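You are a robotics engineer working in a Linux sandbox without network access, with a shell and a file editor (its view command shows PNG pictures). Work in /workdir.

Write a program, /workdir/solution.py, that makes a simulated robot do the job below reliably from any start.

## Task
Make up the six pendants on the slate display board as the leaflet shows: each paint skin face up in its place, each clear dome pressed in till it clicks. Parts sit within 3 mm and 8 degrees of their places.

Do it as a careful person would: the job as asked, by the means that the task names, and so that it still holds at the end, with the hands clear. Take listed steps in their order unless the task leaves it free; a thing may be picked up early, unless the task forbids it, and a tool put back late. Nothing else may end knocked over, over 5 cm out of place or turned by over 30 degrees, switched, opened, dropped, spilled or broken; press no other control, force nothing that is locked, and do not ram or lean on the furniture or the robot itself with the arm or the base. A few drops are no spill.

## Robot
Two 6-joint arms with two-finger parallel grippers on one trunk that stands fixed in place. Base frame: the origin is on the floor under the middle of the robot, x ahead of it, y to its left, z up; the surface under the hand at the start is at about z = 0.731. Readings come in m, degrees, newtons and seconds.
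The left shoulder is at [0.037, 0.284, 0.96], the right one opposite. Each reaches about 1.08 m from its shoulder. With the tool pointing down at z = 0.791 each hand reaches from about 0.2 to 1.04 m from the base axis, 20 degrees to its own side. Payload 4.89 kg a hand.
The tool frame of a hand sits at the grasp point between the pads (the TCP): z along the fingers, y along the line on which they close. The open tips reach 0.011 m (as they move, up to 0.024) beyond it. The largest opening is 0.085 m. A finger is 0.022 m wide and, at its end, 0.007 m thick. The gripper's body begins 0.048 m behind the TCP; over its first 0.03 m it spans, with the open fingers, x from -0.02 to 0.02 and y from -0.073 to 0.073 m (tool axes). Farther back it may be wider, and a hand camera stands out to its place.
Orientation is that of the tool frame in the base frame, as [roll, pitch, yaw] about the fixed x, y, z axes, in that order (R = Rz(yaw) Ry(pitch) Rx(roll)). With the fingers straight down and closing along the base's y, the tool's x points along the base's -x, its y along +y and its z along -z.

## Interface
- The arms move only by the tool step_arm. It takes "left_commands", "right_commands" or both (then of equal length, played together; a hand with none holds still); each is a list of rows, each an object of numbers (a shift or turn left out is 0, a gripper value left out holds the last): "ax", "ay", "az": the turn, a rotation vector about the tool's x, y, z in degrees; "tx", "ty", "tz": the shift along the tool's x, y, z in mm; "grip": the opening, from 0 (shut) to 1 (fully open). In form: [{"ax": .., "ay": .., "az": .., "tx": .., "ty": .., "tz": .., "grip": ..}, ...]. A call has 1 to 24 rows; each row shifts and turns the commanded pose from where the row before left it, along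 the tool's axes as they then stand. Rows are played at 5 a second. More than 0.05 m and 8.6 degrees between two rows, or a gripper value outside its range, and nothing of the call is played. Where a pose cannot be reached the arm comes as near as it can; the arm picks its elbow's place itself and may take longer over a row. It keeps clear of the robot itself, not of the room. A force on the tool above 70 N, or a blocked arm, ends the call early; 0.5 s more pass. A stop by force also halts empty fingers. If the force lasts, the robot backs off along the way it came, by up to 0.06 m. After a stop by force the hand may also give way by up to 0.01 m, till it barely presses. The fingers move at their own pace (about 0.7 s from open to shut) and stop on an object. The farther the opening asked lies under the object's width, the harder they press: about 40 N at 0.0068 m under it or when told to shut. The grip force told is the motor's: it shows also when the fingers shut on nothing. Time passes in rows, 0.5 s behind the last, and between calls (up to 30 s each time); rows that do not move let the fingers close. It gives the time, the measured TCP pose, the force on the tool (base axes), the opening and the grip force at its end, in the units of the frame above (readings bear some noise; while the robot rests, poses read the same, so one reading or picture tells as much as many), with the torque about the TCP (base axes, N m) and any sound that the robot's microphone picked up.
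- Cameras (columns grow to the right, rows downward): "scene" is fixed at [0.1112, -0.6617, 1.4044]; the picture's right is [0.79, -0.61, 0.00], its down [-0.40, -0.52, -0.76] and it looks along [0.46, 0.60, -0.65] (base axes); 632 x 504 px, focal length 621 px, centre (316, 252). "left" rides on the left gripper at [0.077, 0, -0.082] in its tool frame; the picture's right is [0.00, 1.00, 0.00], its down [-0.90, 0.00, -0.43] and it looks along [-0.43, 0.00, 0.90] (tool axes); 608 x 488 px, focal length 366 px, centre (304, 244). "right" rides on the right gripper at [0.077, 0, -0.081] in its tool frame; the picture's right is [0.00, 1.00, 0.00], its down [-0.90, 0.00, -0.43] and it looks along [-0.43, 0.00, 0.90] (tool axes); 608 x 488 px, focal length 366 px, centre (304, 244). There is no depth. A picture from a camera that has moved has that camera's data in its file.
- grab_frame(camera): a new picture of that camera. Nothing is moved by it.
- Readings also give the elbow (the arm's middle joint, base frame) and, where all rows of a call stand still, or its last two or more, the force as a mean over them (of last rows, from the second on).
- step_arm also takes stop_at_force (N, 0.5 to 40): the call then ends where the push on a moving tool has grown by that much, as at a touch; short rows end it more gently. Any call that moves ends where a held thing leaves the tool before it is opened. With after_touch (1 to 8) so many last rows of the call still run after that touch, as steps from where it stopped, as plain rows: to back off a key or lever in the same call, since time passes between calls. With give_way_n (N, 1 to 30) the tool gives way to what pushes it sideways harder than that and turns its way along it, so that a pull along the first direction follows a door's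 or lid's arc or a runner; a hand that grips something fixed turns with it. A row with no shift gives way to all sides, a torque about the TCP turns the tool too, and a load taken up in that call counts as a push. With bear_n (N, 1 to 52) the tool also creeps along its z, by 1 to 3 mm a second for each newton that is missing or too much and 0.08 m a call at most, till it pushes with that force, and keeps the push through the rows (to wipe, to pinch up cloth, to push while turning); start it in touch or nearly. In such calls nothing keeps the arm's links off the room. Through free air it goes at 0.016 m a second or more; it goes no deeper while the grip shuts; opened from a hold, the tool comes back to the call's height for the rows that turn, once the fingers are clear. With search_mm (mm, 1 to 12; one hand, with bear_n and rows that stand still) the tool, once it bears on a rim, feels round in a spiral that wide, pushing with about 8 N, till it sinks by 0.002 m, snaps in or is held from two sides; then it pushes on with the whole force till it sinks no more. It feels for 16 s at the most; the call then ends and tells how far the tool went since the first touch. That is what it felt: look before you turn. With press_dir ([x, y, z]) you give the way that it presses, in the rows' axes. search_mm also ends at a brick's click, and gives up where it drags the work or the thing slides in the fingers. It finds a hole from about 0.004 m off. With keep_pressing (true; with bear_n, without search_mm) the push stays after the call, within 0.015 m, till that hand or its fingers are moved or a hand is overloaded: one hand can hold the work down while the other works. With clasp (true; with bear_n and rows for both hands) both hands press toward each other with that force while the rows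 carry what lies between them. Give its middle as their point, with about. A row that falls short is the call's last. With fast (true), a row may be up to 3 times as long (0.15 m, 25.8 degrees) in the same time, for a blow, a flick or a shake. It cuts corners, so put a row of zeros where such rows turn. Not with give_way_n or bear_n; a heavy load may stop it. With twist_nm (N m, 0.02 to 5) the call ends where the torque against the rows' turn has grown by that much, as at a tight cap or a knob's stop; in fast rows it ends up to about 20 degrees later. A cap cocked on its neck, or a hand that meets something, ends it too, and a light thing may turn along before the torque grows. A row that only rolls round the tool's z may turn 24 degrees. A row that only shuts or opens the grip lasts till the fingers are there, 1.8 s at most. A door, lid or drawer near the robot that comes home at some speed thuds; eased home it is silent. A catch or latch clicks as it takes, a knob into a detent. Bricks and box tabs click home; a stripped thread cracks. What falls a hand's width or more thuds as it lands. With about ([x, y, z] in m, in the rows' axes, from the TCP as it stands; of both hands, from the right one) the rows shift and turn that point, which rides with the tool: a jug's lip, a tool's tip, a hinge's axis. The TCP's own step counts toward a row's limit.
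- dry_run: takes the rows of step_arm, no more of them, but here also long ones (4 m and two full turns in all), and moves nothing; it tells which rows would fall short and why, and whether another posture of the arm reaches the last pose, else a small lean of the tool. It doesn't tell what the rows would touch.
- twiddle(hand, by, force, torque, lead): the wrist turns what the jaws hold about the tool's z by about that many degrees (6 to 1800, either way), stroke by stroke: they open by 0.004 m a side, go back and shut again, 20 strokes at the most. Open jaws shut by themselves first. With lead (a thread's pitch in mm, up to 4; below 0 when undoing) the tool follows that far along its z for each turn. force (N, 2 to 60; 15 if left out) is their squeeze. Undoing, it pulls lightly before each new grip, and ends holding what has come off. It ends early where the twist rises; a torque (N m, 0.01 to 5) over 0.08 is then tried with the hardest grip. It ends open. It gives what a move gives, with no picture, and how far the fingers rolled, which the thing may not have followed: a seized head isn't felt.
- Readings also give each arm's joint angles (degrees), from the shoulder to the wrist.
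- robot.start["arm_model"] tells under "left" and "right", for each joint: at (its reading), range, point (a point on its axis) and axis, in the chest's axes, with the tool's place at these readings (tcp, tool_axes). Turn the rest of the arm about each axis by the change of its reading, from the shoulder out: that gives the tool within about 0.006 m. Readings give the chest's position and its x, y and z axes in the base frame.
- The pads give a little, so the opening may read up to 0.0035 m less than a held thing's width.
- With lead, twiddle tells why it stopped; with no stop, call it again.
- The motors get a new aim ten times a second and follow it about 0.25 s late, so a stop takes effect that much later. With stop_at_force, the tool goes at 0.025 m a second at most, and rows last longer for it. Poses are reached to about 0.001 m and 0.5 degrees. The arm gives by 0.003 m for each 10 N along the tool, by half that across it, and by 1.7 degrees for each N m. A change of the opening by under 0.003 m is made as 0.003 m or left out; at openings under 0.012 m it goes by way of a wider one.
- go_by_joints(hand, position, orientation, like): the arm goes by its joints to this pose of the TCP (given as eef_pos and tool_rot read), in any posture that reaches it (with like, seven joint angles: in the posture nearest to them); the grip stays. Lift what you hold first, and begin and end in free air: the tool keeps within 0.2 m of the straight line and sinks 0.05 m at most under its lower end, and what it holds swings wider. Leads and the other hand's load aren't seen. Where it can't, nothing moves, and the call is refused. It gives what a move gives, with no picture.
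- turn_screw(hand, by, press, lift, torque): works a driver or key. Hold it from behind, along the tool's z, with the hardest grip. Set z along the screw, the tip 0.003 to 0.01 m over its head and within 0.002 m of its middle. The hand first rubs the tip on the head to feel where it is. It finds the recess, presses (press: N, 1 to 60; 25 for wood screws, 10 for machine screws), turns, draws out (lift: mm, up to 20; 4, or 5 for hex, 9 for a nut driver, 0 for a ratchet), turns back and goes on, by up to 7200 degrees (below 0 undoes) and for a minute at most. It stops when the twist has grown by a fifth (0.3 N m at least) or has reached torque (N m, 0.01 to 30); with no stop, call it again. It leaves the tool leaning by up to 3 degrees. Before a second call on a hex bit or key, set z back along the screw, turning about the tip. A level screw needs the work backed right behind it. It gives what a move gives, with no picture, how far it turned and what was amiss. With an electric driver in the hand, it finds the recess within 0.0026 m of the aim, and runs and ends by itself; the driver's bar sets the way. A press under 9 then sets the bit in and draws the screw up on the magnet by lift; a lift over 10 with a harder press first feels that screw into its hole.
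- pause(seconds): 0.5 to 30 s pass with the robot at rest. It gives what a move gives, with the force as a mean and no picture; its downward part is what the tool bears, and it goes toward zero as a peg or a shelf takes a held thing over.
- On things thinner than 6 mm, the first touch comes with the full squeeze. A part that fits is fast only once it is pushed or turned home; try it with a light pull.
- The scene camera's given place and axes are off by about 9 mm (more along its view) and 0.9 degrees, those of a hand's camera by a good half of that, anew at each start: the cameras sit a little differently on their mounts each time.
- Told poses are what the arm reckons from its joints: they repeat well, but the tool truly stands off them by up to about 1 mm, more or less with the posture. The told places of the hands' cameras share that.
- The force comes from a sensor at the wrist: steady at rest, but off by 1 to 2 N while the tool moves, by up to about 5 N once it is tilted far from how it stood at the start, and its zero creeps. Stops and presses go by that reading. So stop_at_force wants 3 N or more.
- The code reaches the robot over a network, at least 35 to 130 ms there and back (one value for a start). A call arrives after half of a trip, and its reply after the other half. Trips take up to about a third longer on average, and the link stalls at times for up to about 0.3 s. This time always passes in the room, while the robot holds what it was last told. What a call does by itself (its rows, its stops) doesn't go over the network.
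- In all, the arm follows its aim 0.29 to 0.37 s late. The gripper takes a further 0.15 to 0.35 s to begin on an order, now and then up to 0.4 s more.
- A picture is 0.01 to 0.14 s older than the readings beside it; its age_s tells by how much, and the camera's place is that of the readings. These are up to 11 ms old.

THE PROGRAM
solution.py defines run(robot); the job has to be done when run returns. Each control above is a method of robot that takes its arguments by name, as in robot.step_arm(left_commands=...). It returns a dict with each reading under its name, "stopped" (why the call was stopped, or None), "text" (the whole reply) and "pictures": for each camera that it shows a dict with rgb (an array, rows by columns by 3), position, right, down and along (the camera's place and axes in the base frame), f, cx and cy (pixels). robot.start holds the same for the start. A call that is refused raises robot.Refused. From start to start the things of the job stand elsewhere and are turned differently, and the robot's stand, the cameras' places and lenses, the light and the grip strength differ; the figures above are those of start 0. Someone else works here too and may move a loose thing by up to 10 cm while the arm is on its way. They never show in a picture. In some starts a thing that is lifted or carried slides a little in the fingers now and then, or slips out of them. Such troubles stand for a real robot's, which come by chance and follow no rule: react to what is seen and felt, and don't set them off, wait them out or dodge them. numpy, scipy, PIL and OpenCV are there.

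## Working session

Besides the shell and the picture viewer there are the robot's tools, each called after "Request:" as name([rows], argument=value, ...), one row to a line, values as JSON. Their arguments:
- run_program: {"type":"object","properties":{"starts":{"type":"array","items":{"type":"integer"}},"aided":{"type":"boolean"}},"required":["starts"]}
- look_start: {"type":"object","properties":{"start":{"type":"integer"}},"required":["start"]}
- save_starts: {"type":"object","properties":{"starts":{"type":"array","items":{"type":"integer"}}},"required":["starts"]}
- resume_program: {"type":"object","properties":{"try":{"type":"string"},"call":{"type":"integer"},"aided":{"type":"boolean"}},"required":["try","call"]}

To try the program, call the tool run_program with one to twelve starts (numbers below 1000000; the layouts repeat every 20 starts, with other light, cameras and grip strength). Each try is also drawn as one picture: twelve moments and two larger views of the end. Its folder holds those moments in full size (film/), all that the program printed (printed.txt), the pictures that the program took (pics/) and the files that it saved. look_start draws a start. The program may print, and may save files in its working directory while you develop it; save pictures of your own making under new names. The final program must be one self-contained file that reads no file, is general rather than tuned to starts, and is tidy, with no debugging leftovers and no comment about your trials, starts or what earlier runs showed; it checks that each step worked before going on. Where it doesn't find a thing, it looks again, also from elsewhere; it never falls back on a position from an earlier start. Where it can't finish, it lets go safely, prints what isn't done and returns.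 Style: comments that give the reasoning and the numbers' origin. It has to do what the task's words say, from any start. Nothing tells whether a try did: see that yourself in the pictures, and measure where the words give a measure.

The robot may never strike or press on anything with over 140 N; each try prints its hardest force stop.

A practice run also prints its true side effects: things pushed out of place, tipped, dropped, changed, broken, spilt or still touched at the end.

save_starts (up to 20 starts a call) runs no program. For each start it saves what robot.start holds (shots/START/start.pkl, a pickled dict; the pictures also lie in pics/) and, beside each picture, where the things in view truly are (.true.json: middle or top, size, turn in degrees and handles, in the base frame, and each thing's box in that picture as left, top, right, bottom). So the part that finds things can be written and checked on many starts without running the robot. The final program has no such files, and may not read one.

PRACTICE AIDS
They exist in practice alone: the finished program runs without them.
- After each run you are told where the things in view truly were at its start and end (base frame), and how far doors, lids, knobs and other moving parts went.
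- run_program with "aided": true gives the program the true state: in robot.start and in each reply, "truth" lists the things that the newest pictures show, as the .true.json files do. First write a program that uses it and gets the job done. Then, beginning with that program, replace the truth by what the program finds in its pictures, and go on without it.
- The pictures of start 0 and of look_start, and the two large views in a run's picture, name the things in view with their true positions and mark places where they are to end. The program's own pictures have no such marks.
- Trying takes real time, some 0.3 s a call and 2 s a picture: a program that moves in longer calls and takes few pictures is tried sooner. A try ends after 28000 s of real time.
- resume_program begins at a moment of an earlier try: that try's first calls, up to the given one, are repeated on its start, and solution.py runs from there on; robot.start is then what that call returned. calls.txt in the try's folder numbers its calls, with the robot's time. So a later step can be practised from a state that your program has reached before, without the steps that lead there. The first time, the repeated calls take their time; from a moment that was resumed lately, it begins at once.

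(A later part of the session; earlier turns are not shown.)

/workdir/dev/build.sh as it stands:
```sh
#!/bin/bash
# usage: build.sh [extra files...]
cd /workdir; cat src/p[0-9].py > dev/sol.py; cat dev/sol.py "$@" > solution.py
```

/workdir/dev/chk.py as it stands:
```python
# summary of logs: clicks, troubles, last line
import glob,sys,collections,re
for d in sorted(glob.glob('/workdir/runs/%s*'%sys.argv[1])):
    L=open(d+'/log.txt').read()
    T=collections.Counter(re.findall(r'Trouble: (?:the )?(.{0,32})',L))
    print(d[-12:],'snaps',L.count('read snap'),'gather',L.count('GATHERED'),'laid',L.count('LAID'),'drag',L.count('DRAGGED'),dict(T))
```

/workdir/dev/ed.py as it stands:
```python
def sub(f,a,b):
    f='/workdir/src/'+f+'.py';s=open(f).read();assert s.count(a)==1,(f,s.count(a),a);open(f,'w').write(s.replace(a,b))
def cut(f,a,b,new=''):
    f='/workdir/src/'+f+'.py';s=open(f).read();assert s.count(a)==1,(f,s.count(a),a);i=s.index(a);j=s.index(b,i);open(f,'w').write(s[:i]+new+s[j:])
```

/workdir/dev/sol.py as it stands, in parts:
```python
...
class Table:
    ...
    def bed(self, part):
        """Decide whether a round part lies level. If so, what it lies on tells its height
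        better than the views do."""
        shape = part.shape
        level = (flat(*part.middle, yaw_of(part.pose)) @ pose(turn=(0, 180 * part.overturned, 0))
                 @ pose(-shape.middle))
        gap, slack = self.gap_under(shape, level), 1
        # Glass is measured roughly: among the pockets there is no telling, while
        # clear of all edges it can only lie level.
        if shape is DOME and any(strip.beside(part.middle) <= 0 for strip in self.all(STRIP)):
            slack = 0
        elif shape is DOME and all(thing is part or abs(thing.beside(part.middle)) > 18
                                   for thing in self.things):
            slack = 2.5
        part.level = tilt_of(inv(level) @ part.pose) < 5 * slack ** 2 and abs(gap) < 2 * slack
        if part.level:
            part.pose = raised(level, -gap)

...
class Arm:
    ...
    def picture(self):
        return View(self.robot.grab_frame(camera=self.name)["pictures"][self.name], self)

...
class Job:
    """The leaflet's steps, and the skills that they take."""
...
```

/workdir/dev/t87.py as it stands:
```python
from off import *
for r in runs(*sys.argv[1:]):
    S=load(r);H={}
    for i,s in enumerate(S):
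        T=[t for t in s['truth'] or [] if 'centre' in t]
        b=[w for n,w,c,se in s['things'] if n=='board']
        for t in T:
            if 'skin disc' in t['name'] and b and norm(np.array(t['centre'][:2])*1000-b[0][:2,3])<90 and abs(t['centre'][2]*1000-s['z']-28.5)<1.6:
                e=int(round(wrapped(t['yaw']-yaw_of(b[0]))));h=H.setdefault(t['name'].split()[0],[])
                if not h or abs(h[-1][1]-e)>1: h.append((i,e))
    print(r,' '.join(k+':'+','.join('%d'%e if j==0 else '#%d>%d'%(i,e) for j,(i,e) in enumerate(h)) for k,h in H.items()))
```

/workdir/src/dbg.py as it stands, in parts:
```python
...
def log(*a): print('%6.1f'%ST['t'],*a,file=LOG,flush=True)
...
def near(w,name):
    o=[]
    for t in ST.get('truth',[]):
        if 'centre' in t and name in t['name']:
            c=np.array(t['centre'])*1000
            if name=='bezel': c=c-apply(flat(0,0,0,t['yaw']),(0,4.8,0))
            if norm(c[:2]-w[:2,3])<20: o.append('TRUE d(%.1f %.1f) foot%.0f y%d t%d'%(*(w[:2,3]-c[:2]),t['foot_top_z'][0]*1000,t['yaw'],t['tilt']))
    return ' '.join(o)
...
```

```bash
cd /workdir/dev; for a in "031_start260 68" "035_start318 48" "038_start286 55" "035_start301 69"; do set -- $a; grep -B4 -A0 "hold #$2 " ../runs/$1/log.txt | cut -c1-190; echo; done
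```

```text
 495.6 examine #65 (351.9 303.1 735.2 y-164.7 t0.0) level True TRUE d(0.1 -0.6) foot735 y-165 t0
 495.6 pick left cost 1.6 open 54 tool (351.9 303.1 763.1 y-74.7 t180.0) -> (482.2 59.3 786.1 y80.2 t180.0)
 504.9 lower touch False tips 7.7
 509.1 picked #67 (351.7 303.4 735.2 y-164.8 t0.1) 0.79 (351.9 303.4 735.2 y-164.6 t0.1) 0.74 TRUE d(0.1 -0.2) foot735 y-165 t0
 515.0 hold #68 w39.7 at [ 0.19 -0.03 28.  ] d [ 0.02 -0.18  0.18] rot [0.03 0.06 0.02] sc 0.69 0.69

 327.1 examine #45 (541.5 394.4 736.2 y132.3 t0.0) level True TRUE d(-0.0 0.1) foot736 y133 t0
 327.1 pick left cost 1.8 open 54 tool (541.5 394.4 764.0 y-137.7 t180.0) -> (755.5 265.5 787.0 y43.3 t180.0)
 336.2 lower touch False tips 7.7
 339.8 picked #47 (541.4 395.0 736.0 y132.3 t0.2) 0.85 (541.3 395.0 736.0 y132.6 t0.3) 0.78 TRUE d(-0.2 0.7) foot736 y133 t0
 346.3 hold #48 w39.2 at [ 0.26 -0.31 31.51] d [-0.19  0.29  3.48] rot [-0.41  3.01  0.16] sc 0.47 0.69

 368.5 examine #52 (676.5 481.8 726.6 y49.9 t0.0) level True TRUE d(-0.2 -0.2) foot727 y51 t0
 368.5 pick left cost 1.6 open 54 tool (676.5 481.8 754.5 y139.9 t180.0) -> (820.5 177.4 777.5 y-15.0 t180.0)
 379.6 lower touch False tips 7.6
 384.1 picked #54 (677.4 482.1 726.6 y50.1 t0.2) 0.75 (677.9 482.8 726.5 y49.9 t0.2) 0.73 TRUE d(1.2 -0.1) foot727 y50 t0
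 390.1 hold #55 w39.7 at [ 0.08 -0.76 28.19] d [-0.02 -0.    0.44] rot [-0.14  0.46 -0.08] sc 0.63 0.63

 467.9 examine #66 (293.7 340.7 729.0 y-45.1 t0.0) level True TRUE d(0.1 0.1) foot730 y-45 t0
 467.9 pick left cost 17.6 open 54 tool (294.0 340.4 758.8 y134.9 t164.0) -> (458.6 74.5 781.8 y97.8 t164.0)
 479.7 lower touch False tips 10.0
 484.0 picked #68 (293.4 340.1 729.1 y-45.0 t0.2) 0.77 (292.9 339.8 729.1 y-45.0 t0.2) 0.72 TRUE d(-0.7 0.1) foot730 y-45 t0
 488.1 hold #69 w39.5 at [ 7.63  0.09 29.18] d [ 0.24 -0.31  0.69] rot [ 0.7   0.01 -0.2 ] sc 0.66 0.66
```

```bash
cd /workdir; cp -r src bak/src_039; cd dev; python - <<'E'
from ed import *
sub('p5','''    shape = part.shape
    options = np.array(list(itertools.product(
        range(0, 360, 15 if shape.round else 180), (0, 8, -8, 16, -16, 28, -28, 40),
        (0,) if shape.round else (0, 25, -25, 50, -50),
''','''    shape = part.shape
    # Bezels and skins have 16 facets; pads that closed on a corner would turn them.
    yaws = np.arange(11.25, 360, 22.5) if shape.round else (0, 180)
    options = np.array(list(itertools.product(
        yaws, (0, 8, -8, 16, -16, 28, -28, 40), (0,) if shape.round else (0, 25, -25, 50, -50),
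''')
E
cat > ../src/x_when.py <<'E'


def _skin(s,seat,when):
    s.arm.picture();log('SKINYAW',when,near(seat.pose,'skin disc'))
_pr=Job.press
def pr(s,seat):
    _skin(s,seat,'before');r=_pr(s,seat);_skin(s,seat,'after');return r
Job.press=pr
E
./build.sh src/dbg.py src/x_when.py
```

```text
(no output)
```

Request:
run_program(starts=[335,330], aided=true)

```text
start 335: the program ran to its end; ended at 1542 s after 800 calls; force stops 0; side effects: none; picture: runs/040_start335/film.png
truly, at the start (base frame, m): slate display board middle [0.534, 0.137, 0.75], turned -95.0 degrees; display strip middle [0.376, 0.111, 0.748], turned -81.0 degrees; display strip middle [0.657, 0.38, 0.748], turned -104.0 degrees; pendant bezel middle [0.349, 0.253, 0.747], turned -110.0 degrees; red paint skin disc middle [0.604, -0.076, 0.762], turned -65.0 degrees; pendant bezel middle [0.463, 0.445, 0.747], turned 93.0 degrees; yellow paint skin disc middle [0.657, -0.188, 0.762], turned -65.0 degrees; pendant bezel middle [0.445, 0.528, 0.747], turned 51.0 degrees; green paint skin disc middle [0.548, -0.102, 0.762], turned -65.0 degrees; pendant bezel middle [0.539, 0.511, 0.747], turned -174.0 degrees; blue paint skin disc middle [0.601, -0.214, 0.762], turned -65.0 degrees; pendant bezel middle [0.436, 0.342, 0.747], turned -148.0 degrees; purple paint skin disc middle [0.574, -0.158, 0.762], turned -65.0 degrees; pendant bezel middle [0.539, 0.321, 0.747], turned 20.0 degrees; pink paint skin disc middle [0.63, -0.132, 0.762], turned -65.0 degrees; clear dome middle [0.292, -0.282, 0.749], turned -105.0 degrees
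truly, at the end (base frame, m): slate display board middle [0.534, 0.137, 0.75], turned -95.0 degrees; display strip middle [0.575, 0.133, 0.761], turned -95.0 degrees; display strip middle [0.495, 0.14, 0.761], turned -95.0 degrees; pendant bezel middle [0.571, 0.075, 0.77], turned -95.0 degrees; red paint skin disc middle [0.574, 0.191, 0.769], turned -92.0 degrees; pendant bezel middle [0.501, 0.198, 0.77], turned -96.0 degrees; yellow paint skin disc middle [0.57, 0.132, 0.769], turned -96.0 degrees; pendant bezel middle [0.491, 0.083, 0.77], turned -95.0 degrees; green paint skin disc middle [0.567, 0.075, 0.769], turned -95.0 degrees; pendant bezel middle [0.496, 0.14, 0.77], turned -95.0 degrees; blue paint skin disc middle [0.496, 0.198, 0.769], turned -95.0 degrees; pendant bezel middle [0.576, 0.132, 0.77], turned -96.0 degrees; purple paint skin disc middle [0.49, 0.14, 0.769], turned -95.0 degrees; pendant bezel middle [0.58, 0.19, 0.77], turned -92.0 degrees; pink paint skin disc middle [0.487, 0.084, 0.769], turned -95.0 degrees; clear dome middle [0.486, 0.083, 0.779], turned 34.0 degrees
All six pendants are made up.

start 330: the program ran to its end; ended at 1231 s after 664 calls; force stops 0; side effects: none; picture: runs/040_start330/film.png
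truly, at the start (base frame, m): slate display board middle [0.529, 0.125, 0.739], turned 5.0 degrees; display strip middle [0.348, 0.097, 0.737], turned 77.0 degrees; display strip middle [0.574, 0.558, 0.737], turned -121.0 degrees; pendant bezel middle [0.293, 0.335, 0.735], turned 128.0 degrees; red paint skin disc middle [0.578, -0.033, 0.751], turned -88.0 degrees; pendant bezel middle [0.445, 0.437, 0.735], turned 95.0 degrees; yellow paint skin disc middle [0.583, -0.157, 0.751], turned -88.0 degrees; pendant bezel middle [0.347, 0.482, 0.735], turned 126.0 degrees; green paint skin disc middle [0.516, -0.036, 0.751], turned -88.0 degrees; pendant bezel middle [0.436, 0.252, 0.735], turned -80.0 degrees; blue paint skin disc middle [0.521, -0.16, 0.751], turned -88.0 degrees; pendant bezel middle [0.387, 0.566, 0.735], turned -61.0 degrees; purple paint skin disc middle [0.518, -0.098, 0.751], turned -88.0 degrees; pendant bezel middle [0.524, 0.272, 0.735], turned 64.0 degrees; pink paint skin disc middle [0.58, -0.095, 0.751], turned -88.0 degrees; clear dome middle [0.393, -0.274, 0.737], turned 127.0 degrees
truly, at the end (base frame, m): slate display board middle [0.529, 0.125, 0.739], turned 5.0 degrees; display strip middle [0.533, 0.084, 0.75], turned -175.0 degrees; display strip middle [0.526, 0.165, 0.75], turned -175.0 degrees; pendant bezel middle [0.469, 0.159, 0.758], turned -174.0 degrees; red paint skin disc middle [0.591, 0.094, 0.758], turned -174.0 degrees; pendant bezel middle [0.476, 0.077, 0.758], turned -175.0 degrees; yellow paint skin disc middle [0.534, 0.087, 0.758], turned -175.0 degrees; pendant bezel middle [0.584, 0.168, 0.758], turned -175.0 degrees; green paint skin disc middle [0.476, 0.083, 0.758], turned -174.0 degrees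; pendant bezel middle [0.534, 0.083, 0.758], turned -175.0 degrees; blue paint skin disc middle [0.583, 0.173, 0.758], turned -175.0 degrees; pendant bezel middle [0.526, 0.164, 0.758], turned -175.0 degrees; purple paint skin disc middle [0.526, 0.169, 0.758], turned -175.0 degrees; pendant bezel middle [0.592, 0.089, 0.758], turned -175.0 degrees; pink paint skin disc middle [0.468, 0.164, 0.758], turned -175.0 degrees; clear dome middle [0.468, 0.164, 0.767], turned 133.0 degrees
All six pendants are made up.
```

```bash
cd /workdir/dev; python t87.py 040; python chk.py 040; grep -h -E "SKINYAW|Trouble|LAID|DRAG|GATH" ../runs/040_start335/log.txt | cut -c1-170; echo; grep -h -E "SKINYAW|Trouble|LAID|DRAG|GATH" ../runs/040_start330/log.txt | cut -c1-170
```

```text
040_start330 red:1 yellow:0 green:1 blue:1 purple:0 pink:0
040_start335 red:0,#129>3 yellow:-1 green:0 blue:0 purple:3,#157>0 pink:0
040_start330 snaps 6 gather 0 laid 0 drag 0 {}
040_start335 snaps 6 gather 0 laid 2 drag 0 {'part has slipped out': 2, 'part is no longer where it was s': 2}
 845.2 SKINYAW before TRUE d(2.2 -0.1) foot767 y-92 t0
 859.8 SKINYAW after TRUE d(1.2 -0.1) foot767 y-92 t0
 897.8 SKINYAW before TRUE d(2.9 1.4) foot767 y-96 t0
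 912.4 SKINYAW after TRUE d(1.9 1.4) foot767 y-96 t0
 948.4 SKINYAW before TRUE d(0.9 0.2) foot767 y-95 t0
 961.4 SKINYAW after TRUE d(-0.1 1.2) foot767 y-95 t0
1000.5 SKINYAW before TRUE d(1.2 0.8) foot767 y-95 t0
1013.2 SKINYAW after TRUE d(0.2 0.8) foot767 y-95 t0
1050.9 SKINYAW before TRUE d(2.5 1.1) foot767 y-95 t0
1062.0 SKINYAW after TRUE d(2.5 1.1) foot767 y-95 t0
1098.8 PRINT #163 Trouble: the part has slipped out
1098.8 SKINYAW before TRUE d(-0.4 0.2) foot767 y-95 t0
1108.0 SKINYAW after TRUE d(-0.4 0.2) foot767 y-95 t0
1149.9 PRINT #169 Trouble: the part is no longer where it was seen
1149.9 SKINYAW before TRUE d(-0.4 0.2) foot767 y-95 t0
1162.7 SKINYAW after TRUE d(-0.4 0.2) foot767 y-95 t0
1242.5 PRINT #187 Trouble: the part is no longer where it was seen
1242.5 SKINYAW before TRUE d(-0.4 0.2) foot767 y-95 t0
1255.7 SKINYAW after TRUE d(-0.4 0.2) foot767 y-95 t0
1327.4 lay_down LAID (349.1 23.3 740.3 y-30.0 t0.0)
1373.3 lay_down LAID (414.3 376.4 755.9 y-87.6 t65.0)
1439.8 PRINT #207 Trouble: the part has slipped out
1439.8 SKINYAW before TRUE d(-0.4 0.2) foot767 y-95 t0
1450.2 SKINYAW after TRUE d(-0.4 0.2) foot767 y-95 t0
1520.1 SKINYAW before TRUE d(0.1 -0.5) foot767 y-95 t0
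1537.0 SKINYAW after TRUE d(-0.9 -1.5) foot767 y-95 t0

 888.4 SKINYAW before TRUE d(-0.5 -0.4) foot756 y-174 t0
 903.8 SKINYAW after TRUE d(-1.5 -0.4) foot756 y-174 t0
 937.2 SKINYAW before TRUE d(-0.9 1.1) foot756 y-175 t0
 950.8 SKINYAW after TRUE d(-0.9 1.1) foot756 y-175 t0
 996.9 SKINYAW before TRUE d(-0.8 0.6) foot756 y-174 t0
1012.2 SKINYAW after TRUE d(-0.8 0.6) foot756 y-174 t0
1046.7 SKINYAW before TRUE d(0.4 1.7) foot756 y-175 t0
1060.0 SKINYAW after TRUE d(0.4 1.7) foot756 y-175 t0
1103.3 SKINYAW before TRUE d(0.1 -0.1) foot756 y-174 t0
1114.9 SKINYAW after TRUE d(-0.9 -0.1) foot756 y-175 t0
1213.1 SKINYAW before TRUE d(0.6 -0.7) foot756 y-174 t0
1226.5 SKINYAW after TRUE d(0.6 -0.7) foot756 y-175 t0
```

```bash
cd /workdir; cp -r src bak/src_040; dev/build.sh; cd dev; python lint.py; awk 'length>100' ../solution.py | wc -l; grep -n -i -E "truth|open\(|pickle|debug|trial|start [0-9]|earlier" ../solution.py; wc -l ../solution.py; md5sum ../solution.py
```

```text
undefined set() unused set()
0
2075 ../solution.py
a8161c5834b261bec136d67b3b3abc64  ../solution.py
```

Request:
run_program(starts=[400])

```text
start 400: the program ran to its end; ended at 1205 s after 662 calls; force stops 0; side effects: none; picture: runs/041_start400/film.png
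truly, at the start (base frame, m): slate display board middle [0.547, 0.093, 0.753], turned 170.0 degrees; display strip middle [0.352, 0.114, 0.751], turned -104.0 degrees; display strip middle [0.578, 0.477, 0.751], turned -60.0 degrees; pendant bezel middle [0.455, 0.362, 0.75], turned 140.0 degrees; red paint skin disc middle [0.626, -0.104, 0.765], turned -90.0 degrees; pendant bezel middle [0.318, 0.487, 0.75], turned -79.0 degrees; yellow paint skin disc middle [0.627, -0.228, 0.765], turned -90.0 degrees; pendant bezel middle [0.353, 0.299, 0.75], turned -165.0 degrees; green paint skin disc middle [0.564, -0.104, 0.765], turned -90.0 degrees; pendant bezel middle [0.559, 0.329, 0.75], turned -169.0 degrees; blue paint skin disc middle [0.565, -0.228, 0.765], turned -90.0 degrees; pendant bezel middle [0.761, 0.391, 0.75], turned -27.0 degrees; purple paint skin disc middle [0.564, -0.166, 0.765], turned -90.0 degrees; pendant bezel middle [0.455, 0.446, 0.75], turned -44.0 degrees; pink paint skin disc middle [0.626, -0.166, 0.765], turned -90.0 degrees; clear dome middle [0.335, -0.175, 0.752], turned 94.0 degrees
truly, at the end (base frame, m): slate display board middle [0.498, 0.067, 0.753], turned 172.0 degrees; display strip middle [0.504, 0.106, 0.764], turned -8.0 degrees; display strip middle [0.493, 0.027, 0.764], turned -8.0 degrees; pendant bezel middle [0.561, 0.099, 0.773], turned -6.0 degrees; red paint skin disc middle [0.446, 0.11, 0.772], turned -8.0 degrees; pendant bezel middle [0.551, 0.021, 0.773], turned -8.0 degrees; yellow paint skin disc middle [0.503, 0.101, 0.772], turned -5.0 degrees; pendant bezel middle [0.447, 0.114, 0.773], turned -7.0 degrees; green paint skin disc middle [0.561, 0.094, 0.772], turned -5.0 degrees; pendant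 bezel middle [0.504, 0.107, 0.773], turned -7.0 degrees; blue paint skin disc middle [0.435, 0.03, 0.772], turned -7.0 degrees; pendant bezel middle [0.493, 0.028, 0.773], turned -8.0 degrees; purple paint skin disc middle [0.493, 0.022, 0.772], turned -9.0 degrees; pendant bezel middle [0.436, 0.035, 0.773], turned -7.0 degrees; pink paint skin disc middle [0.55, 0.015, 0.772], turned -7.0 degrees; clear dome middle [0.435, 0.03, 0.782], turned 85.0 degrees
Trouble: the board is not felt where it is seen
All six pendants are made up.
```

```bash
cd /workdir; ls runs/041_start400 runs/041_start400/film; ls runs/041_start400/pics | tail -6; cat runs/041_start400/printed.txt; tail -3 runs/041_start400/calls.txt | cut -c1-250; grep -c -i snap runs/041_start400/calls.txt
```

```text
runs/041_start400:
calls.txt
film
film.png
pics
printed.txt
solution.py

runs/041_start400/film:
00_0s.png
01_66s.png
02_97s.png
03_141s.png
04_232s.png
05_290s.png
06_403s.png
07_498s.png
08_682s.png
09_938s.png
10_1042s.png
11_1205s.png
693_right.json
693_right.png
712_right.json
712_right.png
714_right.json
714_right.png
Trouble: the board is not felt where it is seen
All six pendants are made up.
660 1202.9 s grab_frame
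661 1204.8 s step_arm
662 1205.0 s grab_frame
0
```

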